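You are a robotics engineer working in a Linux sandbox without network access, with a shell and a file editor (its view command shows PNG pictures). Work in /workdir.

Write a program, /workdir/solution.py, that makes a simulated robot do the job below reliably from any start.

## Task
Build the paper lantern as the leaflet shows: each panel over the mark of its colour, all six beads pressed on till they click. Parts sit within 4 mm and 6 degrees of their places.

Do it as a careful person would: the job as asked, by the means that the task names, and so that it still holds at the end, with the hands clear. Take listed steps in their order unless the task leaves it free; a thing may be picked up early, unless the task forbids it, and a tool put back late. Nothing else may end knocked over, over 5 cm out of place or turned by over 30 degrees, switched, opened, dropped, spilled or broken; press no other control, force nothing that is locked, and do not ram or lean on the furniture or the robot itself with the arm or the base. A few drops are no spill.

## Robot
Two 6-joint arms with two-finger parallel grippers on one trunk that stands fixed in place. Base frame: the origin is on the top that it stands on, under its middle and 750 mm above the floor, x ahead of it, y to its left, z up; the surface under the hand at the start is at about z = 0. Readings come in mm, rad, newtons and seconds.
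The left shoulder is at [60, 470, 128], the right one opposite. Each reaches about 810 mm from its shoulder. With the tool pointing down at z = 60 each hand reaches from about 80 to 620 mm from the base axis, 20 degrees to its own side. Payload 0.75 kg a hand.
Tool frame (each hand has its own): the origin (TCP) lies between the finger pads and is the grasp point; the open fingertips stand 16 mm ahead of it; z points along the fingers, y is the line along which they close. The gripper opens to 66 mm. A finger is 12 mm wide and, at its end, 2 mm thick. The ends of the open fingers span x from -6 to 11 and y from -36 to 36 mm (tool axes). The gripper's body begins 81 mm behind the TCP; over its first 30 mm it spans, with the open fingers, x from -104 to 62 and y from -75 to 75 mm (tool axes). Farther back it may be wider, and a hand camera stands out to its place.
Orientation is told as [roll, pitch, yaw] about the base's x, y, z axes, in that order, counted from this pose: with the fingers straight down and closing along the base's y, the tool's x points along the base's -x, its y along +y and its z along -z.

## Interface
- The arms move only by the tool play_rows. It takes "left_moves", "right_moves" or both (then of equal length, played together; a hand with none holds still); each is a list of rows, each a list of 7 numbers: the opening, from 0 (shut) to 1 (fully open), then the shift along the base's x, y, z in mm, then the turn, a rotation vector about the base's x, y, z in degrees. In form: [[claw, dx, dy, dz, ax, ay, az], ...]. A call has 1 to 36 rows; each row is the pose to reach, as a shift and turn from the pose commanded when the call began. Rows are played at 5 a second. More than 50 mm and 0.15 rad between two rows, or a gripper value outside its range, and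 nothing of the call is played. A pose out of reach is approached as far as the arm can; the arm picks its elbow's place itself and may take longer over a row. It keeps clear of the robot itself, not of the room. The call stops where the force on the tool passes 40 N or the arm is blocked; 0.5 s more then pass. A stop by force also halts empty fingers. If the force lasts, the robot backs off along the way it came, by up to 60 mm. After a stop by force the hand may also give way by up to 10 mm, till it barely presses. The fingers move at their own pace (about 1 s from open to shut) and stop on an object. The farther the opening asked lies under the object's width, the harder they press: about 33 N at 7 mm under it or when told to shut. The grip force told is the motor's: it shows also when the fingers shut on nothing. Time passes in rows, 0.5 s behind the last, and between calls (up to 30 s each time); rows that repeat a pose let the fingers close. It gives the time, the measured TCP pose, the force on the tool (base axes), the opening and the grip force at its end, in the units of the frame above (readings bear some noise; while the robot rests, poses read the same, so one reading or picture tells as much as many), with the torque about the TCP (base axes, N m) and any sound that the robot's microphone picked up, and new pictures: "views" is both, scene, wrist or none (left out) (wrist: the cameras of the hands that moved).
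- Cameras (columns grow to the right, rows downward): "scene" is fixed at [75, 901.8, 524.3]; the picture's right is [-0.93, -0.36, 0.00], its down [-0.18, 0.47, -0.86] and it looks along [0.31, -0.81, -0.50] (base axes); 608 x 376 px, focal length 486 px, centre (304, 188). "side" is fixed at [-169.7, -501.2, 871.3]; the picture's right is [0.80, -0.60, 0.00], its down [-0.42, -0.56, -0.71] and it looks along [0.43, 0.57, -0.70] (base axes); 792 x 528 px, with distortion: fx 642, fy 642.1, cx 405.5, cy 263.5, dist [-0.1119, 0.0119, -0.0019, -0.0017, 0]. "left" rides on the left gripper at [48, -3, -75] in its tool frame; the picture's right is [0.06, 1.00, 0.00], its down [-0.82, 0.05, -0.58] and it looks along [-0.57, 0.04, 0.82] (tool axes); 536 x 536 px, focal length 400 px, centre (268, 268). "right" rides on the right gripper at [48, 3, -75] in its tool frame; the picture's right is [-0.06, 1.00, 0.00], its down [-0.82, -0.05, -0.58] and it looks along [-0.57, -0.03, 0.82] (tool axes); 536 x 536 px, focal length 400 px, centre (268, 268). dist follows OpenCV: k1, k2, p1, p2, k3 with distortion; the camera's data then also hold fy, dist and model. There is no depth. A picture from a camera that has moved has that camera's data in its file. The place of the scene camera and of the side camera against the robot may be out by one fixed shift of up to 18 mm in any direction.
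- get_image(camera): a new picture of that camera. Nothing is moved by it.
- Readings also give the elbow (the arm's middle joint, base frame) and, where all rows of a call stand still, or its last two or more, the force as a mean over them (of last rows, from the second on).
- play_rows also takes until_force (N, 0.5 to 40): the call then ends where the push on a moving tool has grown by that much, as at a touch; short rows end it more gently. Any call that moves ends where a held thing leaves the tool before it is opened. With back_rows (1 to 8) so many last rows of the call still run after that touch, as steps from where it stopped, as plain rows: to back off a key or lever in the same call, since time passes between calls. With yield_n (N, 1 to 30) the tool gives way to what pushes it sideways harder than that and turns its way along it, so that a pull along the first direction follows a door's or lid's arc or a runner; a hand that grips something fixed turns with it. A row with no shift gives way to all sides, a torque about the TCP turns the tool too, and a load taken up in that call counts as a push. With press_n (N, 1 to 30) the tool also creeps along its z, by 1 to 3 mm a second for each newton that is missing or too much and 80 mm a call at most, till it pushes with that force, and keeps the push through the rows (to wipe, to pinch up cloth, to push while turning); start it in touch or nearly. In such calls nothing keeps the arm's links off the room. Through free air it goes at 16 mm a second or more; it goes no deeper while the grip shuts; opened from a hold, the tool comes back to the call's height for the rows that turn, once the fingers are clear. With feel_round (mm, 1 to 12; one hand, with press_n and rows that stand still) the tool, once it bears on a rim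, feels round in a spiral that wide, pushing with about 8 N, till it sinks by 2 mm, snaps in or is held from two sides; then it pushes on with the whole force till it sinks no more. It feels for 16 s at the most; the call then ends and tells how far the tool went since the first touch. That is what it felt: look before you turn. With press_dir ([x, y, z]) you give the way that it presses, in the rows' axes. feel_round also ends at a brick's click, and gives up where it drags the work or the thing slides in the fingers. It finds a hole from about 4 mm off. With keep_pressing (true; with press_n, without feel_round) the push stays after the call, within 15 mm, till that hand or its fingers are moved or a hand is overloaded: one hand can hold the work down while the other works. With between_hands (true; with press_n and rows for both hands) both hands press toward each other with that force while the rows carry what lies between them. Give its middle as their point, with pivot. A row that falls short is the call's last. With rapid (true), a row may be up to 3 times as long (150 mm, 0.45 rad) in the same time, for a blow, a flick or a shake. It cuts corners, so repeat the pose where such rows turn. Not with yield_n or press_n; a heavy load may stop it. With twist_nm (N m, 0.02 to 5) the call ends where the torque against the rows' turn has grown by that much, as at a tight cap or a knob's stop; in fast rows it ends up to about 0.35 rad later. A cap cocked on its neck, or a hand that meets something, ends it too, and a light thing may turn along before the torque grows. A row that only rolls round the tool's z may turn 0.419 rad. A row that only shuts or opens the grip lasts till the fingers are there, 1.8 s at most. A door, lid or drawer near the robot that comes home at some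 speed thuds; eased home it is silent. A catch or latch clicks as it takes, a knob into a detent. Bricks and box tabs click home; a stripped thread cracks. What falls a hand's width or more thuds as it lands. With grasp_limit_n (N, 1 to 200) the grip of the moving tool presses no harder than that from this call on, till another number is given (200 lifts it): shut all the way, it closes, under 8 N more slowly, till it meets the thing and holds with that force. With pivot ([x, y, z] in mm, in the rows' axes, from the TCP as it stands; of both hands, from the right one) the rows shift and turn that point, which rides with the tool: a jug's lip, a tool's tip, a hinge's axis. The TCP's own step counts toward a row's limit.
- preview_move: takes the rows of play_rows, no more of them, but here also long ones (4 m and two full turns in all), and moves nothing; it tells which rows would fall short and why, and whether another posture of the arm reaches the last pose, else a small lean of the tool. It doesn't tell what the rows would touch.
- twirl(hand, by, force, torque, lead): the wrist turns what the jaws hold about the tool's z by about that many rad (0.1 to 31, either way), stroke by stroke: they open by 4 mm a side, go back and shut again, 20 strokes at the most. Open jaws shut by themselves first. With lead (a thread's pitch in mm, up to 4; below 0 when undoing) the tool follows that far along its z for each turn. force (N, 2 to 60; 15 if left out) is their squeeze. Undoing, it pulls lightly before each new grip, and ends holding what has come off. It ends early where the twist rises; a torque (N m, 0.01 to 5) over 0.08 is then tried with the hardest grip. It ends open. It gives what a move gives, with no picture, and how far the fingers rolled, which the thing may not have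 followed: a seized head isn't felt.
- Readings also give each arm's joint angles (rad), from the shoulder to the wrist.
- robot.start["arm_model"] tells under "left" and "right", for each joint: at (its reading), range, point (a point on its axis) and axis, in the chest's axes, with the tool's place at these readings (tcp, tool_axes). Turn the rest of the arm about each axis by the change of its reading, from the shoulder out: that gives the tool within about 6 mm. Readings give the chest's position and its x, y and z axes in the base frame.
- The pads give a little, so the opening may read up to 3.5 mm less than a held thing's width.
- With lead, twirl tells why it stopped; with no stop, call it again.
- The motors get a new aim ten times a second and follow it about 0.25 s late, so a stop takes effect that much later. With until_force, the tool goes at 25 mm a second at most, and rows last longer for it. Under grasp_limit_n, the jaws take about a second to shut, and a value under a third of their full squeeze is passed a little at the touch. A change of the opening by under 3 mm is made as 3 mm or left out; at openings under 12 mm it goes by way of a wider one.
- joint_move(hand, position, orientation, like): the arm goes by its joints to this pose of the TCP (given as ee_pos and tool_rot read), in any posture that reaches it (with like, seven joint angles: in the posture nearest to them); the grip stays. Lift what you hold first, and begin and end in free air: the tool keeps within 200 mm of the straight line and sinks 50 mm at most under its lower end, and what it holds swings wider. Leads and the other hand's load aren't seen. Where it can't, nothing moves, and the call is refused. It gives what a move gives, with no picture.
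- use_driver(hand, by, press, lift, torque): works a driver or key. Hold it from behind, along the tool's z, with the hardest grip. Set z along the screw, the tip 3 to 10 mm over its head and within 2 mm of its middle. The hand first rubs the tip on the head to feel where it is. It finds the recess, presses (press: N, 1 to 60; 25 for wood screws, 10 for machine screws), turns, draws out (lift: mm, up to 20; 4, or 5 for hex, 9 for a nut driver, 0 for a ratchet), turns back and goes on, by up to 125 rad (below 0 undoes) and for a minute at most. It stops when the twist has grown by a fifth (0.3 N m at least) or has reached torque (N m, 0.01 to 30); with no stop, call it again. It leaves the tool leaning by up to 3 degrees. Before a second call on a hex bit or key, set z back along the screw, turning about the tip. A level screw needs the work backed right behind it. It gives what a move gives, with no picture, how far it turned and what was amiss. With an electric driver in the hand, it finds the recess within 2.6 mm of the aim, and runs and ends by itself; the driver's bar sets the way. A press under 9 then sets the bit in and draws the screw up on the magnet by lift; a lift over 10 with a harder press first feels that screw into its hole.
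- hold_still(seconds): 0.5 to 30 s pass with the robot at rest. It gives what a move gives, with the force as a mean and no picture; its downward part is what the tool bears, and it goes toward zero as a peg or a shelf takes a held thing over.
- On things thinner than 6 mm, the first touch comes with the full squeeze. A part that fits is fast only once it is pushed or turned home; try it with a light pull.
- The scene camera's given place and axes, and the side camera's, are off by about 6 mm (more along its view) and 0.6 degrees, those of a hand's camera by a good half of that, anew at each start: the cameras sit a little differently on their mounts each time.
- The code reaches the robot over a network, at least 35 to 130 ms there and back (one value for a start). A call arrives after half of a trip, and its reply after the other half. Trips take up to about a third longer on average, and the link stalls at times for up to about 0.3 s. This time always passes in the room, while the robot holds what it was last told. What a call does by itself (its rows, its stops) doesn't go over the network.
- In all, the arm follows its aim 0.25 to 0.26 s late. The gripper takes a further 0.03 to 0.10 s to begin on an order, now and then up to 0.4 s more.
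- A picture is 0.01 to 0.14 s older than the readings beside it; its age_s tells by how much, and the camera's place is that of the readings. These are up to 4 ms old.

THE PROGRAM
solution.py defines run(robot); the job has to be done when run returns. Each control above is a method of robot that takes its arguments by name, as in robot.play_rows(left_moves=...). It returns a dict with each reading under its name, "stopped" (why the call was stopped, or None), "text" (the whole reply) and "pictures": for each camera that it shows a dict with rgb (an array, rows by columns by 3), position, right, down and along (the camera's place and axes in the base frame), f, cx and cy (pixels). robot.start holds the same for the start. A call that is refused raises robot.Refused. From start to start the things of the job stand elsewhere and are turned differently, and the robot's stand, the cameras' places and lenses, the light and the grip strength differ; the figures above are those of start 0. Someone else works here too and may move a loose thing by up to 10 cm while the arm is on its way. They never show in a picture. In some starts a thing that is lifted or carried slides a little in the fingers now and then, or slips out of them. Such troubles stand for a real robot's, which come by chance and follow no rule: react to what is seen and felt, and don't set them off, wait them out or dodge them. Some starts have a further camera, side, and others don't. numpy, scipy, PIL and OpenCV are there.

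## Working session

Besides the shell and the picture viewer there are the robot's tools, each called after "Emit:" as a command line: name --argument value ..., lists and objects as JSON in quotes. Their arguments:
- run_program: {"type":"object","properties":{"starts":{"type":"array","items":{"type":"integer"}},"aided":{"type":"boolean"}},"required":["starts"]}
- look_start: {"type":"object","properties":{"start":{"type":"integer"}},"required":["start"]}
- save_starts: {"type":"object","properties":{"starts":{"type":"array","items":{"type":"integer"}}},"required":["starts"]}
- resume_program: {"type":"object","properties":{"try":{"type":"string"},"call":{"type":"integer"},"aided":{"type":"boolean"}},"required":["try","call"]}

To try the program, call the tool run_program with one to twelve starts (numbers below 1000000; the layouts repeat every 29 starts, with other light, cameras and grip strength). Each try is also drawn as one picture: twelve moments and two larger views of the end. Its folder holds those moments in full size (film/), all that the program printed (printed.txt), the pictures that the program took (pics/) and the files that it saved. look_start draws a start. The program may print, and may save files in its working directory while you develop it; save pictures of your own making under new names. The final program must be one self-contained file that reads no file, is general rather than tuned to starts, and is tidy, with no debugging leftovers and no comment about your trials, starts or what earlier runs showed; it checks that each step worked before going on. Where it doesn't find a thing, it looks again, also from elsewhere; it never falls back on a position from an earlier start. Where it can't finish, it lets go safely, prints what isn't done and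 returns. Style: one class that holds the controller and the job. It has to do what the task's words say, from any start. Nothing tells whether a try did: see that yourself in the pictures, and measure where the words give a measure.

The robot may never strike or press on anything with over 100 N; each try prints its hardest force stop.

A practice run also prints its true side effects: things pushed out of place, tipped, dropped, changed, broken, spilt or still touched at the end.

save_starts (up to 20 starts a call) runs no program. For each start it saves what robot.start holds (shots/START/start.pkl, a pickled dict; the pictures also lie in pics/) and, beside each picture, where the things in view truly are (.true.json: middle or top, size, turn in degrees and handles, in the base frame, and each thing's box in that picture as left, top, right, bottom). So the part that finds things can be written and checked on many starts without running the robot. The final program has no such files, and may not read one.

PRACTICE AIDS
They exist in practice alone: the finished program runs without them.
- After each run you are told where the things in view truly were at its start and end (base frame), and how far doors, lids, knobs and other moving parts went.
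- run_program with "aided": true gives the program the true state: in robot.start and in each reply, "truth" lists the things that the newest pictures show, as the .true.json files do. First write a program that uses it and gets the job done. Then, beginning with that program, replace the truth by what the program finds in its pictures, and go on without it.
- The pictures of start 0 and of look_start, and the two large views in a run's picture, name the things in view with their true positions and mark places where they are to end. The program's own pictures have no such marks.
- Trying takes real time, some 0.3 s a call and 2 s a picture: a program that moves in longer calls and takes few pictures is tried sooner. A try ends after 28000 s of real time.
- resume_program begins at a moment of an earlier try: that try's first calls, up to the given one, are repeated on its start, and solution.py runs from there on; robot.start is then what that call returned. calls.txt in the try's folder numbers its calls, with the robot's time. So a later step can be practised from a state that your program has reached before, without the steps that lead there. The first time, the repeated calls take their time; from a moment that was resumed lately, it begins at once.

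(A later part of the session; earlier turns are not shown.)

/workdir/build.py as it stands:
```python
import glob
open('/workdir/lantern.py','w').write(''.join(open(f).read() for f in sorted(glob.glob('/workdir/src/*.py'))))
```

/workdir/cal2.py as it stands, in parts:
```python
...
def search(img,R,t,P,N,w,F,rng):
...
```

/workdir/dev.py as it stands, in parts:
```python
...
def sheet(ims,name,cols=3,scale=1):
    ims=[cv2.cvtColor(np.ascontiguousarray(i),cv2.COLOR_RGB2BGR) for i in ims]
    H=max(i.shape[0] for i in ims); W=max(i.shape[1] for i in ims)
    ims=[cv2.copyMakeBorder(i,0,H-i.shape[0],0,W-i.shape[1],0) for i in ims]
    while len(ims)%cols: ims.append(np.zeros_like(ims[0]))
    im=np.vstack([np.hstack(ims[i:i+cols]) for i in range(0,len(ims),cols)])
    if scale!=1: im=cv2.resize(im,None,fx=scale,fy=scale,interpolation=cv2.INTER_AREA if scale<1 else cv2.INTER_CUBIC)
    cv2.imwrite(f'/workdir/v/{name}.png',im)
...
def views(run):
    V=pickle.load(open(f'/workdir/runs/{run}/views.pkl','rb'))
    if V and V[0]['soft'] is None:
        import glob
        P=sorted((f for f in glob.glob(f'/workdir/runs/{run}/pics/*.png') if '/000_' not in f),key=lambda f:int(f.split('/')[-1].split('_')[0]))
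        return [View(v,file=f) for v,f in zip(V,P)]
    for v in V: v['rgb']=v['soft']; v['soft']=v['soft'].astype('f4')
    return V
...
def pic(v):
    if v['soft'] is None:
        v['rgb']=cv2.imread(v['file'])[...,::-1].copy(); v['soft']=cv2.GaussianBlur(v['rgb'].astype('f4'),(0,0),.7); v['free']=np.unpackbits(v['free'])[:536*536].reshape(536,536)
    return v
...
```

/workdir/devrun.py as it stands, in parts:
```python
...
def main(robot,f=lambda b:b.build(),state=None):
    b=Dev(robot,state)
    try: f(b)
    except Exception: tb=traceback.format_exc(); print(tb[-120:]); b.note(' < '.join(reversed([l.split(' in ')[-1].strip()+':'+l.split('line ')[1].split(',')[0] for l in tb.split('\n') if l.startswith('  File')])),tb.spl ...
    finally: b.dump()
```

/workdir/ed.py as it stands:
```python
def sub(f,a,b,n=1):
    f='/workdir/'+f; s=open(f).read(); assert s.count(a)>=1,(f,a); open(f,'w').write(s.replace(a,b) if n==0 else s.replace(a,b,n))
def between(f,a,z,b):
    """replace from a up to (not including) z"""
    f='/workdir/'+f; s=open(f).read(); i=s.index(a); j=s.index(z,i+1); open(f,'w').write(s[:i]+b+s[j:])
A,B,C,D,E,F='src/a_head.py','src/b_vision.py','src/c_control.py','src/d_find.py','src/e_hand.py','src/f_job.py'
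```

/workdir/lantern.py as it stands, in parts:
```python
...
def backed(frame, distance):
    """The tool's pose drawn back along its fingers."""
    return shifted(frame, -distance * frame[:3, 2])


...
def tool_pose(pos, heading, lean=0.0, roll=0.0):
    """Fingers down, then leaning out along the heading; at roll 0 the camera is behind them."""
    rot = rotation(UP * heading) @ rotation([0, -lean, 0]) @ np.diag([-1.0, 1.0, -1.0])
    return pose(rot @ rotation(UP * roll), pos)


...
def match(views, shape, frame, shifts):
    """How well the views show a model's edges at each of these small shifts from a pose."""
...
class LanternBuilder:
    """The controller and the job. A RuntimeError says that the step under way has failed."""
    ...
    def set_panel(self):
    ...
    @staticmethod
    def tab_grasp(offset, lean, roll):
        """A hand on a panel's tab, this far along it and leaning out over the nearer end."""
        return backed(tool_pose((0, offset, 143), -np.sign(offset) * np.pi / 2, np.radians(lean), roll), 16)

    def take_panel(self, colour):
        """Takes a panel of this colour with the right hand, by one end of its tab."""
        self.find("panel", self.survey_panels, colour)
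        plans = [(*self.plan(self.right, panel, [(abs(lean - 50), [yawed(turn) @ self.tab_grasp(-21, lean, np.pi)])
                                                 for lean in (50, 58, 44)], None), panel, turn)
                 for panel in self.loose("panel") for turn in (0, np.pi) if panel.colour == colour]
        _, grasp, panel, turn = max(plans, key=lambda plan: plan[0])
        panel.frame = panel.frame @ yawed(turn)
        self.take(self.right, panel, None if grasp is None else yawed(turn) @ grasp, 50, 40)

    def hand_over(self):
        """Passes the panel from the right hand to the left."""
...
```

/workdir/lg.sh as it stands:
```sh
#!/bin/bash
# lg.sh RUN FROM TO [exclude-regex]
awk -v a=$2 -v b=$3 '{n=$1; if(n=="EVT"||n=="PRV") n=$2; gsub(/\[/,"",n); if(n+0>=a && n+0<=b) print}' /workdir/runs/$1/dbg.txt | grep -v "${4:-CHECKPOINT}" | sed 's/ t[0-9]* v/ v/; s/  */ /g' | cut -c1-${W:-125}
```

Emit:
run_program --starts '[119,122,123,126]' --aided true

```text
start 119: the program ran to its end; ended at 1864 s after 906 calls; force stops 0; side effects: none; picture: runs/044_start119/film.png
truly, at the start (base frame, mm): lantern base middle [267.0, 190.0, 20.0], turned 92.0 degrees; bamboo post middle [470.0, 505.0, 90.0], turned -90.0 degrees; bamboo post middle [470.0, 430.0, 90.0], turned -90.0 degrees; bamboo post middle [470.0, 355.0, 90.0], turned -90.0 degrees; bamboo post middle [410.0, 505.0, 90.0], turned -90.0 degrees; bamboo post middle [410.0, 430.0, 90.0], turned -90.0 degrees; bamboo post middle [410.0, 355.0, 90.0], turned -90.0 degrees; battery candle middle [193.0, 343.0, 42.0], turned 91.0 degrees; lantern roof middle [268.0, -157.0, 30.0], turned 97.0 degrees; red lantern panel middle [484.0, -42.0, 84.0], turned -91.0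 degrees; yellow lantern panel middle [438.0, -41.0, 84.0], turned -91.0 degrees; green lantern panel middle [392.0, -41.0, 84.0], turned -91.0 degrees; red lantern panel middle [437.0, -131.0, 84.0], turned -91.0 degrees; yellow lantern panel middle [391.0, -131.0, 84.0], turned -91.0 degrees; green lantern panel middle [483.0, -132.0, 84.0], turned -91.0 degrees; gold bead middle [348.0, 391.0, 18.0], turned 128.0 degrees
truly, at the end (base frame, mm): lantern base middle [267.0, 190.0, 20.0], turned 92.0 degrees; bamboo post middle [194.0, 229.0, 90.0], turned -145.0 degrees; bamboo post middle [197.0, 147.0, 90.0], turned -160.0 degrees; bamboo post middle [270.0, 108.0, 90.0], turned -137.0 degrees; bamboo post middle [264.0, 272.0, 90.0], turned -138.0 degrees; bamboo post middle [336.0, 234.0, 90.0], turned -138.0 degrees; bamboo post middle [339.0, 152.0, 90.0], turned -118.0 degrees; battery candle middle [267.0, 190.0, 66.0], turned 33.0 degrees; lantern roof middle [267.0, 191.0, 174.0], turned 92.0 degrees; red lantern panel middle [195.0, 187.0, 100.0], turned -88.0 degrees; yellow lantern panel middle [300.0, 254.0, 100.0], turned -28.0 degrees; green lantern panel middle [305.0, 131.0, 100.0], turned 32.0 degrees; red lantern panel middle [337.0, 192.0, 100.0], turned -88.0 degrees; yellow lantern panel middle [233.0, 128.0, 100.0], turned -28.0 degrees; green lantern panel middle [413.0, 27.0, 8.0], turned 6.0 degrees; gold bead middle [339.0, 152.0, 170.0], turned 95.0 degrees
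Trouble 148 the candle is not where it was
Trouble 460 the fingers missed the panel
Trouble 515 no clear way
Trouble 643 the lantern is not where it was
Trouble 661 the lantern is not where it was
Trouble 697 the panel has slipped out of the fingers
Trouble 726 no panel found
Trouble 753 no panel found
Trouble 796 no panel found
Trouble 823 no panel found
Trouble 850 no panel found
Trouble 877 no panel found
Trouble 904 no panel found
Not done: the panels

start 122: the program ran to its end; ended at 1379 s after 776 calls; force stops 0; side effects: none; picture: runs/044_start122/film.png
truly, at the start (base frame, mm): lantern base middle [230.0, 141.0, 20.0], turned -6.0 degrees; bamboo post middle [470.0, 505.0, 90.0], turned -90.0 degrees; bamboo post middle [470.0, 430.0, 90.0], turned -90.0 degrees; bamboo post middle [470.0, 355.0, 90.0], turned -90.0 degrees; bamboo post middle [410.0, 505.0, 90.0], turned -90.0 degrees; bamboo post middle [410.0, 430.0, 90.0], turned -90.0 degrees; bamboo post middle [410.0, 355.0, 90.0], turned -90.0 degrees; battery candle middle [194.0, 495.0, 42.0], turned 144.0 degrees; lantern roof middle [204.0, -118.0, 30.0], turned 17.0 degrees; red lantern panel middle [462.0, -65.0, 84.0], turned -85.0 degrees; yellow lantern panel middle [417.0, -69.0, 84.0], turned -85.0 degrees; green lantern panel middle [371.0, -73.0, 84.0], turned -85.0 degrees; red lantern panel middle [424.0, -159.0, 84.0], turned -85.0 degrees; yellow lantern panel middle [379.0, -163.0, 84.0], turned -85.0 degrees; green lantern panel middle [470.0, -155.0, 84.0], turned -85.0 degrees; gold bead middle [224.0, 563.0, 10.0], turned 130.0 degrees
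truly, at the end (base frame, mm): lantern base middle [230.0, 141.0, 20.0], turned -6.0 degrees; bamboo post middle [197.0, 216.0, 90.0], turned -155.0 degrees; bamboo post middle [279.0, 207.0, 90.0], turned -136.0 degrees; bamboo post middle [311.0, 132.0, 90.0], turned -135.0 degrees; bamboo post middle [148.0, 150.0, 90.0], turned -174.0 degrees; bamboo post middle [181.0, 74.0, 90.0], turned -157.0 degrees; bamboo post middle [263.0, 65.0, 90.0], turned -138.0 degrees; battery candle middle [230.0, 141.0, 66.0], turned -62.0 degrees; lantern roof middle [230.0, 141.0, 174.0], turned 54.0 degrees; red lantern panel middle [237.0, 212.0, 100.0], turned -6.0 degrees; yellow lantern panel middle [172.0, 182.0, 100.0], turned -126.0 degrees; green lantern panel middle [294.0, 170.0, 100.0], turned -66.0 degrees; red lantern panel middle [222.0, 71.0, 100.0], turned -6.0 degrees; yellow lantern panel middle [287.0, 99.0, 100.0], turned -126.0 degrees; green lantern panel middle [165.0, 113.0, 100.0], turned -66.0 degrees; gold bead middle [198.0, 215.0, 170.0], turned 7.0 degrees
The lantern is built.

start 123: the program ran to its end; ended at 2114 s after 1145 calls; force stops 0; side effects: none; picture: runs/044_start123/film.png
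truly, at the start (base frame, mm): lantern base middle [301.0, 127.0, 20.0], turned -90.0 degrees; bamboo post middle [470.0, 455.0, 90.0], turned -90.0 degrees; bamboo post middle [470.0, 380.0, 90.0], turned -90.0 degrees; bamboo post middle [470.0, 305.0, 90.0], turned -90.0 degrees; bamboo post middle [410.0, 455.0, 90.0], turned -90.0 degrees; bamboo post middle [410.0, 380.0, 90.0], turned -90.0 degrees; bamboo post middle [410.0, 305.0, 90.0], turned -90.0 degrees; battery candle middle [332.0, 347.0, 42.0], turned 4.0 degrees; lantern roof middle [181.0, -183.0, 30.0], turned 179.0 degrees; red lantern panel middle [479.0, -115.0, 84.0], turned -92.0 degrees; yellow lantern panel middle [433.0, -113.0, 84.0], turned -92.0 degrees; green lantern panel middle [387.0, -111.0, 84.0], turned -92.0 degrees; red lantern panel middle [429.0, -203.0, 84.0], turned -92.0 degrees; yellow lantern panel middle [383.0, -201.0, 84.0], turned -92.0 degrees; green lantern panel middle [475.0, -205.0, 84.0], turned -92.0 degrees; gold bead middle [286.0, 277.0, 18.0], turned 124.0 degrees
truly, at the end (base frame, mm): lantern base middle [301.0, 127.0, 20.0], turned -90.0 degrees; bamboo post middle [230.0, 168.0, 90.0], turned -141.0 degrees; bamboo post middle [230.0, 86.0, 90.0], turned -140.0 degrees; bamboo post middle [300.0, 45.0, 90.0], turned -140.0 degrees; bamboo post middle [301.0, 209.0, 90.0], turned -140.0 degrees; bamboo post middle [372.0, 167.0, 90.0], turned -120.0 degrees; bamboo post middle [372.0, 85.0, 90.0], turned -121.0 degrees; battery candle middle [301.0, 126.0, 66.0], turned -49.0 degrees; lantern roof middle [301.0, 127.0, 174.0], turned -150.0 degrees; red lantern panel middle [230.0, 128.0, 100.0], turned -90.0 degrees; yellow lantern panel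 middle [336.0, 189.0, 100.0], turned -30.0 degrees; green lantern panel middle [373.0, -193.0, 39.0], turned -148.0 degrees; red lantern panel middle [373.0, 127.0, 100.0], turned -90.0 degrees; yellow lantern panel middle [265.0, 66.0, 100.0], turned -30.0 degrees; green lantern panel middle [336.0, 64.0, 100.0], turned 29.0 degrees; gold bead middle [373.0, 85.0, 170.0], turned 84.0 degrees
Trouble 201 the roof has slipped out of the fingers
Trouble 216 roof not found
Trouble 436 no room to take the bead
Trouble 719 the lantern is not where it was
Trouble 733 the lantern is not where it was
Trouble 838 the panel has slipped out of the fingers
Trouble 891 the lantern is not where it was
Trouble 945 no panel found
Trouble 972 no panel found
Trouble 999 no panel found
Trouble 1035 no panel found
Trouble 1062 no panel found
Trouble 1089 no panel found
Trouble 1116 no panel found
Trouble 1143 no panel found
Not done: the panels

start 126: the program ran to its end; ended at 1824 s after 1069 calls; force stops 0; side effects: none; picture: runs/044_start126/film.png
truly, at the start (base frame, mm): lantern base middle [226.0, 150.0, 20.0], turned -106.0 degrees; bamboo post middle [455.0, 496.0, 90.0], turned -93.0 degrees; bamboo post middle [451.0, 421.0, 90.0], turned -93.0 degrees; bamboo post middle [447.0, 347.0, 90.0], turned -93.0 degrees; bamboo post middle [395.0, 500.0, 90.0], turned -93.0 degrees; bamboo post middle [391.0, 425.0, 90.0], turned -93.0 degrees; bamboo post middle [387.0, 350.0, 90.0], turned -93.0 degrees; battery candle middle [205.0, 386.0, 42.0], turned 167.0 degrees; lantern roof middle [194.0, -119.0, 30.0], turned 106.0 degrees; red lantern panel middle [467.0, -65.0, 84.0], turned -87.0 degrees; yellow lantern panel middle [421.0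, -68.0, 84.0], turned -87.0 degrees; green lantern panel middle [375.0, -70.0, 84.0], turned -87.0 degrees; red lantern panel middle [426.0, -157.0, 84.0], turned -87.0 degrees; yellow lantern panel middle [380.0, -160.0, 84.0], turned -87.0 degrees; green lantern panel middle [472.0, -155.0, 84.0], turned -87.0 degrees; gold bead middle [241.0, 336.0, 18.0], turned 55.0 degrees
truly, at the end (base frame, mm): lantern base middle [226.0, 150.0, 20.0], turned -106.0 degrees; bamboo post middle [169.0, 209.0, 90.0], turned -156.0 degrees; bamboo post middle [146.0, 130.0, 90.0], turned -176.0 degrees; bamboo post middle [203.0, 71.0, 90.0], turned -154.0 degrees; bamboo post middle [248.0, 229.0, 90.0], turned -136.0 degrees; bamboo post middle [305.0, 170.0, 90.0], turned -116.0 degrees; bamboo post middle [283.0, 91.0, 90.0], turned -136.0 degrees; battery candle middle [226.0, 149.0, 66.0], turned 6.0 degrees; lantern roof middle [225.0, 150.0, 174.0], turned 134.0 degrees; red lantern panel middle [157.0, 169.0, 100.0], turned -106.0 degrees; yellow lantern panel middle [277.0, 200.0, 100.0], turned -46.0 degrees; green lantern panel middle [374.0, 10.0, 42.0], turned 89.0 degrees; red lantern panel middle [294.0, 131.0, 100.0], turned -106.0 degrees; yellow lantern panel middle [175.0, 101.0, 100.0], turned -46.0 degrees; green lantern panel middle [243.0, 81.0, 100.0], turned 14.0 degrees; gold bead middle [283.0, 91.0, 170.0], turned 31.0 degrees
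Trouble 770 the panel has slipped out of the fingers
Trouble 862 no panel found
Trouble 889 no panel found
Trouble 916 no panel found
Trouble 959 no panel found
Trouble 986 no panel found
Trouble 1013 no panel found
Trouble 1040 no panel found
Trouble 1067 no panel found
Not done: the panels
```

```bash
cd /workdir; W=200 ./lg.sh 044_start119 625 700 "CHECKPOINT\|plan"; echo; W=200 ./lg.sh 044_start126 750 772 "CHECKPOINT\|plan"; echo;  W=200 ./lg.sh 044_start123 815 840 "CHECKPOINT\|plan"
```

```text
[625 v149] grip right 0 -> 10.9 32.7
[629 v150] locate hand_over panel 1 share 0.51 good 52 [ 0.5 0.6 -0.2] [1.6 0.6 1.2]
[631 v150] settle 1.16 in 2
[632 v150] slide lag [-0.7 -0.4 -0.2] [0.9, -0.3, 2.5] open 25.8
[633 v150] grip left 0 -> 10.9 33.5
[634 v150] grip right 26.0 -> 25.8 0.0
[636 v150] grip right 66.0 -> 65.8 0.1
[643 v153] fit roof 1 share 0.67 good 55 [ 0. -0. 0.4] [ 0.9 -0. 0.4]
[643 v153] fit roof 1 share 0.49 good 60 [-0. -0. -0.1] [-0.1 -0.6 -0.3]
[643 v153] fit roof 1 share 0.26 good 36 [0. 0. 0.1] [-1.7 -1.8 -0.2]
[643 v153] TROUBLE the lantern is not where it was register:1442 < aligned:1447 < aim:1454 < insert_panel:1789 < set_panel:1715 < build:1852
[649 v154] NO ROOF
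[651 v155] NO ROOF
[653 v156] NO ROOF
[661 v159] fit roof 1 share 0.66 good 51 [ 0. -0. 0.1] [-0.2 -0. 0.1]
[661 v159] fit roof 1 share 0.50 good 60 [-0. -0. -0.1] [ 0.2 -0.8 -0.7]
[661 v159] fit roof 1 share 0.28 good 42 [ 0. -0. 0.2] [-1. -1.4 -0.1]
[661 v159] TROUBLE the lantern is not where it was register:1442 < aligned:1447 < aim:1454 < insert_panel:1789 < set_panel:1715 < build:1852
[667 v160] NO ROOF
[669 v161] NO ROOF
[671 v162] NO ROOF
[679 v165] fit roof 1 share 0.71 good 54 [ 0. -0. 0.] [0.1 0.1 0.2]
[679 v165] fit roof 1 share 0.43 good 58 [-0. -0. -0.2] [-0.1 -1.4 -0.7]
[679 v165] fit roof 1 share 0.30 good 46 [0. 0. 0.1] [-1.7 -1.9 -0.3]
[679 v165] locate check_hold panel 3 share 0.40 good 188 [-0.4 -0.9 0.7] [ 0.9 -0.2 0. ]
[679 v165] hold panel [ 0.6 -0.6 -0.8] [0.8 0.1 0.3] open 10.9
[681 v165] settle 0.73 in 2
[682 v165] glide True [-23.8 -3.4 155.6] [2.4, -8.0, 4.6] open 10.9
[683 v165] glide True [-15.6 -7.3 155.8] [1.2, -1.6, 2.3] open 10.9
[684 v165] glide True [-16. -7.1 156.1] [0.3, -1.1, 3.4] open 10.9
[685 v165] grip left 26.0 -> 25.8 0.0
[687 v166] locate verify panel 1 share 0.53 good 40 [-0.7 0.1 -0.4] [-1.9 -2.8 1. ]
[689 v166] grip left 66.0 -> 65.8 0.1
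[691 v167] locate take panel 1 share 0.56 good 43 [ 0.2 2.3 -0.7] [-5.7 1.5 -0. ]
[693 v167] settle 0.68 in 2
[694 v167] slide lag [0.2 1.3 0.2] [1.2, -0.1, 3.0] open 25.8
[695 v167] grip right 0 -> 10.9 32.7
EVT 697 1395.0 stopped in row 16 (right hand): the held thing left the tool; the commanded pose is now the measured one ['heard: thud', 'stopped in row 16 (right hand): the held thing left the tool; t
[697 v167] TROUBLE the panel has slipped out of the fingers send:925 < follow:938 < travel:953 < go:958 < hand_over:1751 < set_panel:1714 < build:1852

[752 v135] fit roof 1 share 0.66 good 70 [ 0. -0. -0.] [-0.3 0.4 -0.5]
[752 v135] fit roof 1 share 0.54 good 125 [-0. 0. 0.1] [-2.2 0.4 0.3]
[752 v135] fit roof 1 share 0.71 good 164 [ 0. 0. -0.1] [-0.7 -0.1 0.2]
[752 v135] locate check_hold panel 3 share 0.37 good 179 [1.7 1.3 0.2] [-1. 2.8 -2.8]
[752 v135] hold panel [-0.2 2.1 -0.2] [-2.8 0.6 2.5] open 10.9
[754 v135] settle 0.71 in 2
[755 v135] glide True [-18.5 17.4 154.4] [-2.6, 2.7, -3.7] open 10.9
[756 v135] glide True [-13.6 15.8 158.6] [-1.0, 0.0, 3.5] open 10.9
[757 v135] glide True [-14.4 13.3 160.3] [1.4, -0.2, 9.8] open 10.9
[758 v135] grip left 26.0 -> 25.9 0.1
[760 v136] locate verify panel 1 share 0.71 good 52 [ 0.5 -0.3 -0.1] [-1.1 3.1 1.4]
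[762 v136] grip left 66.0 -> 65.9 0.1
[764 v137] locate take panel 1 share 0.55 good 49 [-0.4 1.6 0.2] [-3.4 -1.5 -0. ]
[767 v137] settle 0.62 in 3
[768 v137] slide lag [ 0.9 -0.1 -0.8] [-3.7, -2.0, 0.2] open 25.9
[769 v137] grip right 0 -> 10.9 33.5
EVT 770 1162.8 stopped in row 6 (right hand): the held thing left the tool; the commanded pose is now the measured one ['stopped in row 6 (right hand): the held thing left the tool; the commanded pose
[770 v137] TROUBLE the panel has slipped out of the fingers send:925 < follow:938 < slide:965 < take:1412 < take_panel:1732 < set_panel:1713 < build:1852

[820 v178] fit roof 1 share 0.66 good 65 [ 0. -0. -0.2] [-0.3 -0.1 -0.2]
[820 v178] fit roof 1 share 0.52 good 123 [-0. 0. -0.4] [ 0.2 -0.2 -0.6]
[820 v178] fit roof 1 share 0.49 good 110 [-0. -0. -0.3] [-0.1 -0.3 -0.5]
[820 v178] locate check_hold panel 3 share 0.26 good 127 [-1.3 -1.6 0.6] [ 4.1 -1.1 -6.7]
[820 v178] locate check_hold panel 3 share 0.31 good 154 [-0.2 -0.4 0.1] [ 0.2 0.2 -0.7]
[820 v178] locate check_hold panel 3 share 0.28 good 136 [ 0.1 0.1 -0. ] [-0.1 0. -0.1]
[820 v178] hold panel [ 0.1 -2.4 -0.7] [4.5 1.9 7.5] open 10.8
[822 v178] settle 0.80 in 2
[823 v178] glide True [-16.7 8.8 161.3] [-3.6, 5.4, -5.1] open 10.8
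[824 v178] glide True [-13.1 8.8 164.1] [0.3, -0.4, 1.3] open 10.8
[825 v178] glide True [-12.4 7.3 165.8] [1.2, -1.2, 7.8] open 10.8
[826 v178] grip left 26.0 -> 25.9 0.1
[828 v179] locate verify panel 1 share 0.72 good 54 [-0.5 0.3 0.2] [-3.6 1.2 1.3]
[830 v179] grip left 66.0 -> 66.0 0.2
[832 v180] locate take panel 1 share 0.55 good 46 [ 0.1 1.7 -0.1] [-7.7 0. 0.1]
[834 v180] settle 0.63 in 2
[835 v180] slide lag [-0.3 0.3 -0.4] [-4.6, -3.0, 0.5] open 25.9
[836 v180] grip right 0 -> 10.8 31.6
EVT 838 1425.1 stopped in row 5 (right hand): the held thing left the tool; the commanded pose is now the measured one ['stopped in row 5 (right hand): the held thing left the tool; the commanded pose
[838 v180] TROUBLE the panel has slipped out of the fingers send:925 < follow:938 < travel:953 < go:958 < hand_over:1751 < set_panel:1714 < build:1852
```

```bash
cd /workdir; cat > t30.py <<'E'
import re,glob,sys,numpy as np
def nums(s): return np.array([float(x) for x in re.findall(r'-?\d+\.?\d*',s)])
for f in sorted(glob.glob('/workdir/runs/*/dbg.txt')):
    run=f.split('/')[-2]
    if run<sys.argv[1]: continue
    out=[]; n=0
    for l in open(f):
        c=re.match(r'\[(\d+) t(\d+)',l)
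        m=re.search(r'hold (\w+) (\[.*?\]) (\[.*?\])',l)
        if m:
            n+=1; r,s=nums(m[2]),nums(m[3])
            if np.linalg.norm(s)>2.8 or np.linalg.norm(r)>3.5: out.append(f'{c[1]}:{m[1]} r{np.linalg.norm(r):.0f} {s.tolist()}')
        m=re.search(r'locate hand_over.*?(\[.*?\]) (\[.*?\])',l)
        if m:
            r,s=nums(m[1]),nums(m[2])
            if abs(s[2])>2.6 or np.linalg.norm(r)>3: out.append(f'{c[1]}:HO r{np.linalg.norm(r):.0f} {s.tolist()}')
        m=re.search(r'the (\w+) has slipped',l)
        if m: out.append(f'{c[1]}:DROP {m[1]} t{c[2]}')
    print(run,n,'; '.join(out)[:700])
E
python3 t30.py 027
```

```text
027_start1 0 
027_start2 0 
028_start2 0 
029_start2 0 
030_start2 0 
031_start2 0 
032_start2 0 
033_start10 0 
033_start3 0 
033_start4 0 
033_start5 0 
033_start6 0 
033_start7 0 
033_start8 0 
033_start9 0 
034_start12 18 62:post r1 [-1.6, -0.5, 2.9]; 684:bead r1 [1.3, -0.5, -7.5]
034_start17 23 63:post r0 [-0.9, 1.4, 3.6]; 433:bead r0 [-2.8, 1.1, -0.2]; 681:panel r1 [-1.6, 1.9, 2.0]; 717:panel r1 [-0.5, 1.6, 2.7]; 750:panel r1 [-2.1, 2.2, 1.8]; 784:panel r1 [0.0, 3.1, 1.2]; 813:panel r3 [-0.5, 2.7, 2.8]
034_start5 28 79:post r1 [1.4, 0.1, -5.2]; 85:post r0 [-2.4, 0.3, 7.1]
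034_start8 31 490:bead r1 [2.5, -0.4, -2.4]; 1000:panel r1 [-3.1, -0.2, 2.8]
036_start103 20 66:post r1 [-1.6, 0.7, 3.0]; 368:bead r0 [-1.3, 0.3, 2.6]; 556:HO r1 [1.9, 0.8, 3.2]; 571:panel r2 [-2.1, 0.9, 2.4]; 610:panel r1 [-3.3, 2.8, 1.9]; 643:panel r1 [-2.5, 1.9, 1.6]; 676:panel r0 [-2.3, 1.4, 2.0]; 710:panel r1 [-2.5, 1.9, 2.0]; 753:panel r1 [-2.8, 0.7, 2.7]
038_start103 0 
039_start103 0 
041_start120 25 64:post r0 [-0.8, -1.0, 2.5]; 913:HO r2 [-1.8, -2.7, -3.5]; 934:panel r5 [2.8, 0.0, -5.8]; 942:panel r4 [-1.4, 0.8, 0.7]
041_start125 20 62:post r0 [-1.3, -0.5, 2.7]; 520:panel r1 [3.7, 0.2, 1.5]; 618:panel r4 [-0.5, -1.0, 3.8]
041_start129 21 250:DROP roof t442; 296:roof r4 [0.8, 0.3, 6.9]; 593:panel r1 [-1.5, -0.6, 3.5]; 630:panel r3 [-1.7, 0.1, 2.3]; 730:panel r1 [-2.7, 0.3, 1.1]
042_start139 26 44:post r1 [-1.8, 0.0, 2.2]; 59:post r1 [-1.3, 0.0, 2.9]; 75:post r1 [-1.4, -0.0, 2.5]; 104:post r2 [-3.7, -0.1, -0.0]; 628:panel r1 [-3.2, -0.4, 1.9]; 657:panel r2 [-5.9, 0.0, -3.9]; 664:panel r2 [1.4, 0.3, -2.8]; 671:panel r2 [-3.5, 0.2, -0.2]; 689:panel r1 [-3.5, -0.1, 0.1]; 793:panel r3 [-2.4, -0.0, -1.8]; 821:panel r2 [-5.5, 0.4, -1.5]
042_start141 20 62:post r1 [-1.3, -0.6, 3.4]
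042_start142 20 475:panel r1 [-1.2, 0.7, 2.7]; 505:panel r1 [-1.9, -0.2, 2.3]; 540:panel r1 [-2.5, 0.7, 1.8]; 571:panel r1 [-2.1, 2.1, 2.2]; 637:panel r1 [-2.1, 1.8, 2.3]
044_start119 20 307:bead r2 [-1.8, -0.7, -2.5]; 374:bead r1 [-3.2, -0.6, -0.7]; 484:HO r1 [2.6, 1.2, 3.6]; 498:panel r1 [1.7, 0.5, 2.2]; 697:DROP panel t1395
044_start122 21 45:post r1 [-1.4, -0.5, 2.5]; 111:post r1 [-1.8, -0.6, 2.8]; 128:post r1 [-1.7, -0.5, 3.3]; 423:bead r4 [1.2, -0.8, -1.7]; 728:panel r0 [-1.3, 0.1, 2.9]; 749:HO r1 [3.0, 0.7, 3.0]
044_start123 20 201:DROP roof t374; 545:bead r4 [2.0, 0.6, -2.4]; 613:bead r2 [-3.0, 0.9, 0.9]; 684:panel r0 [0.2, 1.4, 2.9]; 747:panel r5 [-1.5, 1.7, 8.7]; 820:panel r3 [4.5, 1.9, 7.5]; 838:DROP panel t1425; 907:panel r7 [-6.0, 1.6, 9.8]
044_start126 19 390:bead r4 [1.4, 0.7, -1.8]; 593:bead r5 [2.2, 0.7, -2.2]; 639:panel r4 [-1.0, 1.4, 5.3]; 716:panel r0 [-3.0, 1.4, 1.5]; 736:HO r2 [2.4, 0.7, 3.1]; 752:panel r2 [-2.8, 0.6, 2.5]; 770:DROP panel t1163
```

View /workdir/runs/044_start126/film.png

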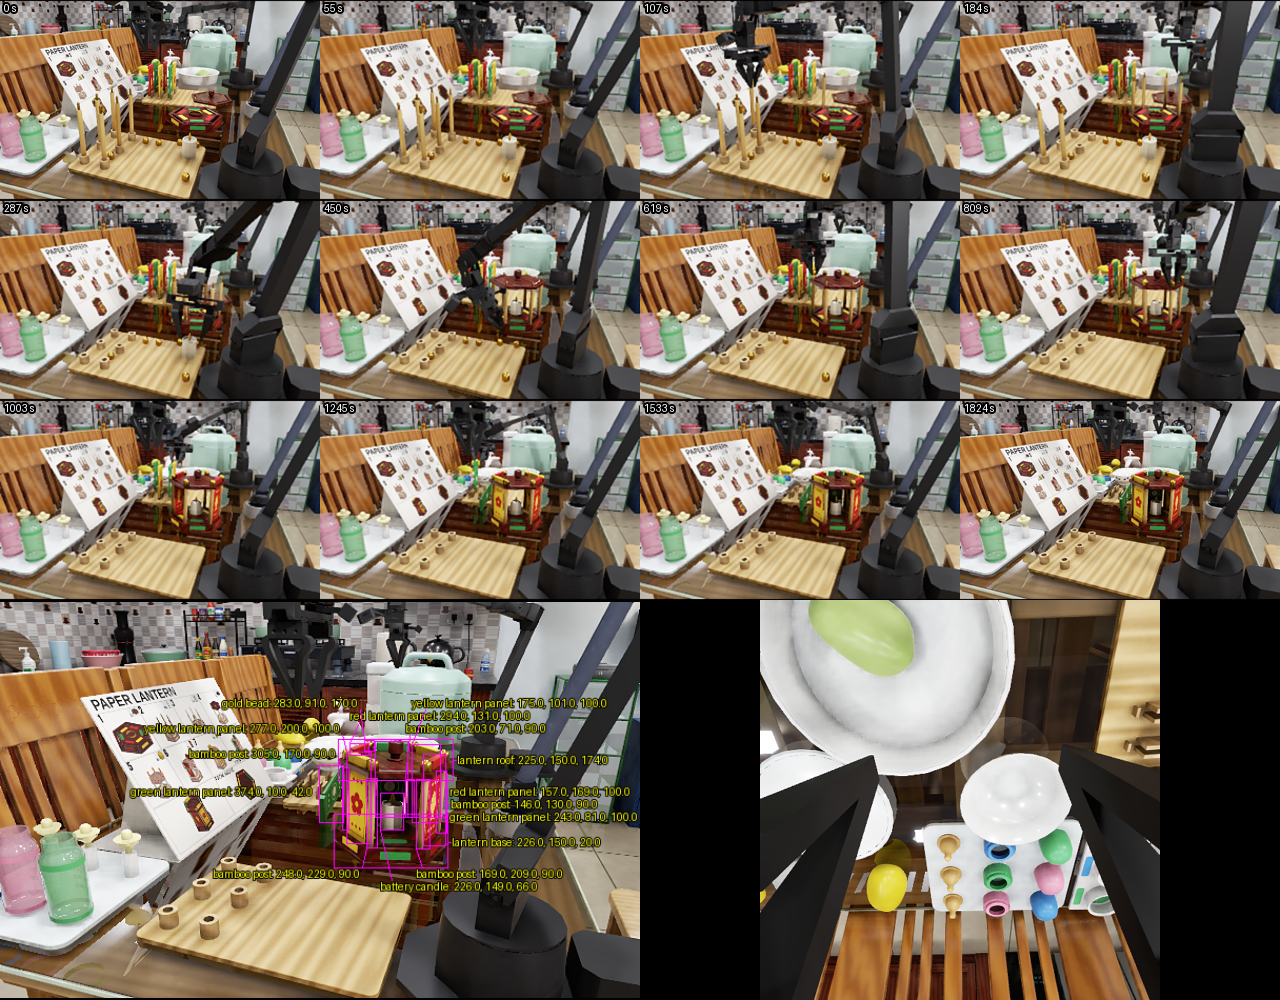

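```bash
cd /workdir; for r in 044_start119 044_start122 044_start123 044_start126; do echo $r; grep "locate take panel\|slipped\|missed\|locate hand_over" runs/$r/dbg.txt | sed 's/ t[0-9]* v/ v/; s/  */ /g; s/locate //; s/panel 1 share//' | cut -c1-80; done
```

```text
044_start119
[456 v120] take  0.31 good 25 [ 0.1 1.3 -0.5] [ 2.6 0.2 -0. ]
[460 v120] TROUBLE the fingers missed the panel close_on:1422 < take:1411 < take
[475 v125] take  0.50 good 39 [ 0. 0.1 -0.2] [-1. 0.6 -0. ]
[484 v126] hand_over  0.57 good 58 [0.4 0.3 0.3] [2.6 1.2 3.6]
[510 v131] take  0.49 good 44 [-0.5 1.7 -0.3] [-4.7 -1. 0.1]
[520 v132] hand_over  0.52 good 52 [0.7 0.5 0. ] [2.2 0.5 2.2]
[547 v137] take  0.65 good 62 [-0.2 0.1 -0.2] [-1. -0.7 0.1]
[554 v138] hand_over  0.61 good 63 [-0. 0.3 -0.1] [2.6 0.1 1.5]
[581 v143] take  0.52 good 50 [-0. 2.1 -0.5] [-5.7 -0.3 0.1]
[589 v144] hand_over  0.55 good 52 [0. 0.3 0.2] [2.9 0.2 1.1]
[621 v149] take  0.33 good 30 [-0.2 0.5 -0. ] [ 5. -1. 0.1]
[629 v150] hand_over  0.51 good 52 [ 0.5 0.6 -0.2] [1.6 0.6 1.2]
[691 v167] take  0.56 good 43 [ 0.2 2.3 -0.7] [-5.7 1.5 -0. ]
[697 v167] TROUBLE the panel has slipped out of the fingers send:925 < follow:93
044_start122
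[562 v113] take  0.60 good 47 [-0.1 0.6 -0. ] [ 0.6 0.8 -0.2]
[571 v114] hand_over  0.43 good 44 [ 1. -1.2 1.8] [4.7 2.2 2.3]
[596 v119] take  0.63 good 49 [ 0.2 1.2 -0.1] [-1.8 1.4 -0.1]
[607 v120] hand_over  0.48 good 50 [-0.3 -1.3 1.7] [ 4.9 -2.3 1.7]
[635 v125] take  0.52 good 47 [0.4 0.4 0.2] [ 2.2 -0.2 0.2]
[643 v126] hand_over  0.46 good 43 [ 0.1 -0.5 0.7] [1.8 2. 1.8]
[670 v131] take  0.45 good 40 [ 0. -0.4 -0.1] [ 2.8 -0.9 0.2]
[678 v132] hand_over  0.50 good 50 [ 0.6 -0.6 1.4] [2.7 4.9 1.3]
[705 v137] take  0.37 good 33 [-0.6 -0.1 0. ] [ 2.2 -2.5 -0. ]
[714 v138] hand_over  0.50 good 48 [ 0.2 -0.7 1.9] [3. 4.2 1.8]
[741 v143] take  0.61 good 54 [0.3 0.6 0.2] [2. 2.7 0.1]
[749 v144] hand_over  0.50 good 49 [ 0. -0.8 1. ] [3. 0.7 3. ]
044_start123
[201 v56] TROUBLE the roof has slipped out of the fingers send:925 < follow:938 
[663 v148] take  0.49 good 40 [ 0.1 0.6 -0. ] [-2.4 1. -0.1]
[671 v149] hand_over  0.62 good 62 [ 0.2 1.4 -1.4] [-3.6 -1.5 2.6]
[697 v154] take  0.51 good 44 [0.8 1.1 0. ] [-3.4 2.2 0.2]
[705 v155] hand_over  0.60 good 59 [ 0.4 0.7 -0.7] [-1.1 1.1 2.1]
[764 v168] take  0.59 good 55 [-0.1 0.3 -0.3] [-2.6 -0.3 0.1]
[772 v169] hand_over  0.62 good 60 [-0.2 0.8 -1.7] [-2.1 -2. 0.6]
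[798 v174] take  0.47 good 40 [-0.3 0.7 -0.3] [-3.3 -2.3 0.2]
[806 v175] hand_over  0.50 good 52 [ 1.1 1.5 -1.8] [-4.5 0.2 2.1]
[832 v180] take  0.55 good 46 [ 0.1 1.7 -0.1] [-7.7 0. 0.1]
[838 v180] TROUBLE the panel has slipped out of the fingers send:925 < follow:93
[869 v193] take  0.52 good 43 [-0.1 1.6 0. ] [-4.3 -0.7 0.1]
[877 v194] hand_over  0.58 good 57 [-0.1 0.3 -1.1] [-1. 3.4 -1.8]
044_start126
[616 v113] take  0.53 good 43 [-0.1 1.2 0.2] [-1.7 1.1 -0.1]
[625 v114] hand_over  0.67 good 65 [ 0.2 -0.9 1.1] [2.5 1.7 2.3]
[651 v119] take  0.64 good 56 [-1. 1.1 -0. ] [-2.1 -1.6 0. ]
[661 v120] hand_over  0.70 good 64 [ 0.2 -1. 0.9] [ 2.7 1.7 -1.2]
[692 v125] take  0.52 good 48 [0.4 1.8 0.3] [-3.6 0.9 0.1]
[702 v126] hand_over  0.65 good 61 [ 0.8 -1.3 0.4] [ 2.7 5.1 -0.2]
[728 v131] take  0.68 good 60 [-0.3 0.5 0.3] [-0.7 -0.3 0.2]
[736 v132] hand_over  0.65 good 60 [-1.3 -0.9 0.6] [2.4 0.7 3.1]
[764 v137] take  0.55 good 49 [-0.4 1.6 0.2] [-3.4 -1.5 -0. ]
[770 v137] TROUBLE the panel has slipped out of the fingers send:925 < follow:93
[801 v150] take  0.69 good 54 [-0.1 1. 0.1] [-1. 1.7 0.1]
[811 v151] hand_over  0.69 good 68 [-0.2 -2.1 0.8] [5.5 0.4 2.1]
```

```bash
cd /workdir; grep CHECKPOINT runs/044_start126/dbg.txt | tail -14 | head -8; grep CHECKPOINT runs/044_start123/dbg.txt | tail -16 | head -8; cat > e34.py <<'E'
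from ed import *
between(F,'    def tab_grasp(','    def take_panel','''    def tab_grasp(offset, lean, roll, depth=0):
        """A hand on a panel's tab, this far along it and leaning out over the nearer end."""
        return backed(tool_pose((0, offset, 143), -np.sign(offset) * np.pi / 2, np.radians(lean), roll), 16 - depth)

''')
sub(F,'self.tab_grasp(-21, lean, np.pi)','self.tab_grasp(-21, lean, np.pi, 11)')
E
python3 e34.py; python3 build.py; cat > solution.py <<'E'
import sys; sys.path.insert(0,'/workdir')
from devrun import *
def job(b):
    b.set_panel(); b.set_panel()
def run(robot): main(robot,job)
E
```

```text
[688 t981 v124] CHECKPOINT s16
[724 t1060 v130] CHECKPOINT s17
[760 t1141 v136] CHECKPOINT s18
[770 t1163 v137] CHECKPOINT t770
[834 t1309 v155] CHECKPOINT s19
[862 t1375 v167] CHECKPOINT t862
[889 t1434 v179] CHECKPOINT t889
[916 t1494 v191] CHECKPOINT t916
[733 t1179 v162] CHECKPOINT t733
[760 t1239 v167] CHECKPOINT s16
[794 t1321 v173] CHECKPOINT s17
[828 t1401 v179] CHECKPOINT s18
[838 t1425 v180] CHECKPOINT t838
[891 t1553 v197] CHECKPOINT t891
[917 t1608 v204] CHECKPOINT s19
[945 t1673 v216] CHECKPOINT t945
```

Emit:
resume_program --try "044_start126" --call 760 --aided true

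```text
start 126: the program ran to its end; ended at 1308 s after 75 calls; force stops 0; side effects: none; picture: runs/045_start126/film.png
truly, at the start (base frame, mm): lantern base middle [226.0, 150.0, 20.0], turned -106.0 degrees; bamboo post middle [455.0, 496.0, 90.0], turned -93.0 degrees; bamboo post middle [451.0, 421.0, 90.0], turned -93.0 degrees; bamboo post middle [447.0, 347.0, 90.0], turned -93.0 degrees; bamboo post middle [395.0, 500.0, 90.0], turned -93.0 degrees; bamboo post middle [391.0, 425.0, 90.0], turned -93.0 degrees; bamboo post middle [387.0, 350.0, 90.0], turned -93.0 degrees; battery candle middle [205.0, 386.0, 42.0], turned 167.0 degrees; lantern roof middle [194.0, -119.0, 30.0], turned 106.0 degrees; red lantern panel middle [467.0, -65.0, 84.0], turned -87.0 degrees; yellow lantern panel middle [421.0, -68.0, 84.0], turned -87.0 degrees; green lantern panel middle [375.0, -70.0, 84.0], turned -87.0 degrees; red lantern panel middle [426.0, -157.0, 84.0], turned -87.0 degrees; yellow lantern panel middle [380.0, -160.0, 84.0], turned -87.0 degrees; green lantern panel middle [472.0, -155.0, 84.0], turned -87.0 degrees; gold bead middle [241.0, 336.0, 18.0], turned 55.0 degrees
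truly, at the end (base frame, mm): lantern base middle [226.0, 150.0, 20.0], turned -106.0 degrees; bamboo post middle [169.0, 209.0, 90.0], turned -156.0 degrees; bamboo post middle [146.0, 130.0, 90.0], turned -176.0 degrees; bamboo post middle [203.0, 72.0, 90.0], turned -154.0 degrees; bamboo post middle [248.0, 229.0, 90.0], turned -136.0 degrees; bamboo post middle [305.0, 170.0, 90.0], turned -116.0 degrees; bamboo post middle [283.0, 91.0, 90.0], turned -136.0 degrees; battery candle middle [226.0, 149.0, 66.0], turned 6.0 degrees; lantern roof middle [225.0, 151.0, 174.0], turned 134.0 degrees; red lantern panel middle [157.0, 170.0, 100.0], turned -106.0 degrees; yellow lantern panel middle [277.0, 200.0, 100.0], turned -46.0 degrees; green lantern panel middle [243.0, 82.0, 100.0], turned 14.0 degrees; red lantern panel middle [294.0, 131.0, 100.0], turned -106.0 degrees; yellow lantern panel middle [174.0, 102.0, 100.0], turned -46.0 degrees; green lantern panel middle [207.0, 219.0, 100.0], turned 14.0 degrees; gold bead middle [283.0, 91.0, 170.0], turned 30.0 degrees
```

```bash
cd /workdir; ls runs | tail -1; W=170 ./lg.sh $(ls runs | tail -1) 0 2000 "CHECKPOINT\|plan\|fit roof\|grip"
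```

```text
045_start126
[764 v1] locate take panel 1 share 0.49 good 43 [-0.3 -0.2 0.1] [ 1.1 -1.4 0.2]
[767 v1] settle 1.12 in 3
[768 v1] slide lag [ 0.8 -0.3 -0.4] [-3.8, -3.6, 0.8] open 25.9
[773 v2] locate hand_over panel 1 share 0.70 good 65 [-0.7 -0.6 0.7] [ 2. 1. -1.8]
[775 v2] settle 1.08 in 2
[776 v2] slide lag [ 0.2 -0.1 -1.4] [0.3, 1.2, 1.3] open 25.9
[787 v5] locate check_hold panel 3 share 0.56 good 273 [ 1.1 -2.5 0.8] [ 8.8 4. -1.5]
[787 v5] hold panel [-0.7 -2.6 -0.5] [-1.8 0.6 3.3] open 10.9
[790 v5] settle 0.24 in 3
[791 v5] glide True [-24.5 -6. 158.3] [1.3, -5.7, 2.8] open 10.9
[792 v5] glide True [-18.3 -1. 160.8] [0.3, -3.0, 1.4] open 10.9
[793 v5] glide True [-19. -1.2 160.1] [1.2, -0.8, 1.6] open 10.9
[796 v6] locate verify panel 1 share 0.71 good 54 [-0.2 0.7 0.1] [-3. 0.1 1.3]
[800 v7] locate take panel 1 share 0.55 good 50 [-0.3 1.5 -0. ] [-2.2 0.3 0.1]
[806 v7] settle 0.75 in 6
[807 v7] slide lag [ 0.8 -0.7 1.7] [0.3, -0.4, 2.7] open 25.9
[812 v8] locate hand_over panel 1 share 0.71 good 67 [-1. -0.6 0.6] [ 1.7 -0.9 1.4]
[814 v8] settle 0.19 in 2
[815 v8] slide lag [-0.7 -0. -0.9] [-0.2, -0.2, 3.4] open 25.9
[826 v11] locate check_hold panel 3 share 0.61 good 306 [0.4 0.9 0.7] [ 0. 3.1 -0.5]
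[826 v11] hold panel [-0.7 0.8 -0.5] [-2.6 1.3 0.8] open 10.9
[829 v11] settle 0.48 in 3
[830 v11] glide True [-24.4 -6.5 156.2] [-0.7, -5.3, 3.2] open 10.9
[831 v11] glide True [-18.7 -2.5 155.1] [0.1, -0.9, 0.9] open 10.9
[832 v11] glide True [-19.6 -4.2 156.1] [0.3, -0.5, 4.6] open 10.9
[835 v12] locate verify panel 1 share 0.69 good 51 [-0.8 -0.1 -0.1] [-1.4 -2.3 0.8]
```

```bash
cd /workdir; cat > solution.py <<'E'
import sys; sys.path.insert(0,'/workdir')
from devrun import *
orig=LanternBuilder.tab_grasp
LanternBuilder.tab_grasp=staticmethod(lambda o,l,r,d=0: orig(o,l,r,0))
def job(b):
    b.set_panel()
def run(robot): main(robot,job)
E
```

```text
(no output)
```

Emit:
resume_program --try "044_start126" --call 760 --aided true

```text
start 126: the program ran to its end; ended at 1223 s after 37 calls; force stops 0; side effects: none; picture: runs/046_start126/film.png
truly, at the start (base frame, mm): lantern base middle [226.0, 150.0, 20.0], turned -106.0 degrees; bamboo post middle [455.0, 496.0, 90.0], turned -93.0 degrees; bamboo post middle [451.0, 421.0, 90.0], turned -93.0 degrees; bamboo post middle [447.0, 347.0, 90.0], turned -93.0 degrees; bamboo post middle [395.0, 500.0, 90.0], turned -93.0 degrees; bamboo post middle [391.0, 425.0, 90.0], turned -93.0 degrees; bamboo post middle [387.0, 350.0, 90.0], turned -93.0 degrees; battery candle middle [205.0, 386.0, 42.0], turned 167.0 degrees; lantern roof middle [194.0, -119.0, 30.0], turned 106.0 degrees; red lantern panel middle [467.0, -65.0, 84.0], turned -87.0 degrees; yellow lantern panel middle [421.0, -68.0, 84.0], turned -87.0 degrees; green lantern panel middle [375.0, -70.0, 84.0], turned -87.0 degrees; red lantern panel middle [426.0, -157.0, 84.0], turned -87.0 degrees; yellow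 lantern panel middle [380.0, -160.0, 84.0], turned -87.0 degrees; green lantern panel middle [472.0, -155.0, 84.0], turned -87.0 degrees; gold bead middle [241.0, 336.0, 18.0], turned 55.0 degrees
truly, at the end (base frame, mm): lantern base middle [226.0, 150.0, 20.0], turned -106.0 degrees; bamboo post middle [169.0, 209.0, 90.0], turned -156.0 degrees; bamboo post middle [146.0, 130.0, 90.0], turned -176.0 degrees; bamboo post middle [203.0, 71.0, 90.0], turned -155.0 degrees; bamboo post middle [248.0, 229.0, 90.0], turned -136.0 degrees; bamboo post middle [305.0, 170.0, 90.0], turned -115.0 degrees; bamboo post middle [283.0, 90.0, 90.0], turned -136.0 degrees; battery candle middle [226.0, 149.0, 66.0], turned 6.0 degrees; lantern roof middle [225.0, 150.0, 174.0], turned 134.0 degrees; red lantern panel middle [157.0, 169.0, 100.0], turned -106.0 degrees; yellow lantern panel middle [277.0, 200.0, 100.0], turned -46.0 degrees; green lantern panel middle [242.0, 81.0, 100.0], turned 14.0 degrees; red lantern panel middle [294.0, 131.0, 100.0], turned -106.0 degrees; yellow lantern panel middle [175.0, 101.0, 100.0], turned -46.0 degrees; green lantern panel middle [472.0, -155.0, 84.0], turned -87.0 degrees; gold bead middle [283.0, 90.0, 170.0], turned 31.0 degrees
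```

```bash
cd /workdir; ls runs | tail -1; W=170 ./lg.sh $(ls runs | tail -1) 0 2000 "CHECKPOINT\|plan\|fit roof\|grip\|glide"
```

```text
046_start126
[764 v1] locate take panel 1 share 0.49 good 43 [-0.5 -0.5 0.2] [ 2. -1.6 0.1]
[767 v1] settle 0.38 in 3
[768 v1] slide lag [ 0.3 -0.4 -0.4] [-4.0, -3.8, -0.1] open 25.9
[773 v2] locate hand_over panel 1 share 0.67 good 63 [ 0.2 -0.4 1.7] [2. 2.7 0.6]
[775 v2] settle 1.15 in 2
[776 v2] slide lag [-0.1 0.8 -0.1] [0.6, 0.1, 1.5] open 25.9
[787 v5] locate check_hold panel 3 share 0.55 good 268 [0.3 0.5 0.5] [ 0.8 1.7 -2.5]
[787 v5] hold panel [-0.5 0.5 -0.3] [-1.3 0.7 2.6] open 10.9
[791 v5] settle 0.48 in 4
[797 v6] locate verify panel 1 share 0.60 good 45 [-0.5 0. 0.4] [-1.6 -1.4 0.9]
```

```bash
cd /workdir; cat > t31.py <<'E'
from dev import *
from lantern import *
ims=[]
for run,idx in (('044_start119',(168,171,173)),('044_start123',(181,183,185)),('044_start126',(138,140,142))):
    V=views(run)
    for i in idx:
        v=pic(V[i]); im=v['rgb'].copy(); cv2.putText(im,f"{run[-3:]} {i}",(5,20),0,.7,(255,255,0),2); ims.append(im)
    print([(t['name'],t['centre'],t['yaw'],t.get('tilt'),t.get('size')) for t in v['truth'] if 'green' in t['name']])
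sheet(ims,'a',3,.8)
E
python3 t31.py
```

```text
[('green lantern panel', [305.0, 131.0, 100.0], 32.0, 0, [61.0, 12.0, 152.0]), ('green lantern panel', [413.0, 27.0, 8.0], 6.0, 90, [61.0, 12.0, 152.0])]
[('green lantern panel', [377.0, -191.0, 39.0], -146.0, 90, [61.0, 12.0, 152.0]), ('green lantern panel', [471.0, -206.0, 84.0], -93.0, 3, [61.0, 12.0, 152.0])]
[('green lantern panel', [374.0, 10.0, 42.0], 89.0, 101, [61.0, 12.0, 152.0]), ('green lantern panel', [472.0, -155.0, 84.0], -87.0, 1, [61.0, 12.0, 152.0])]
```

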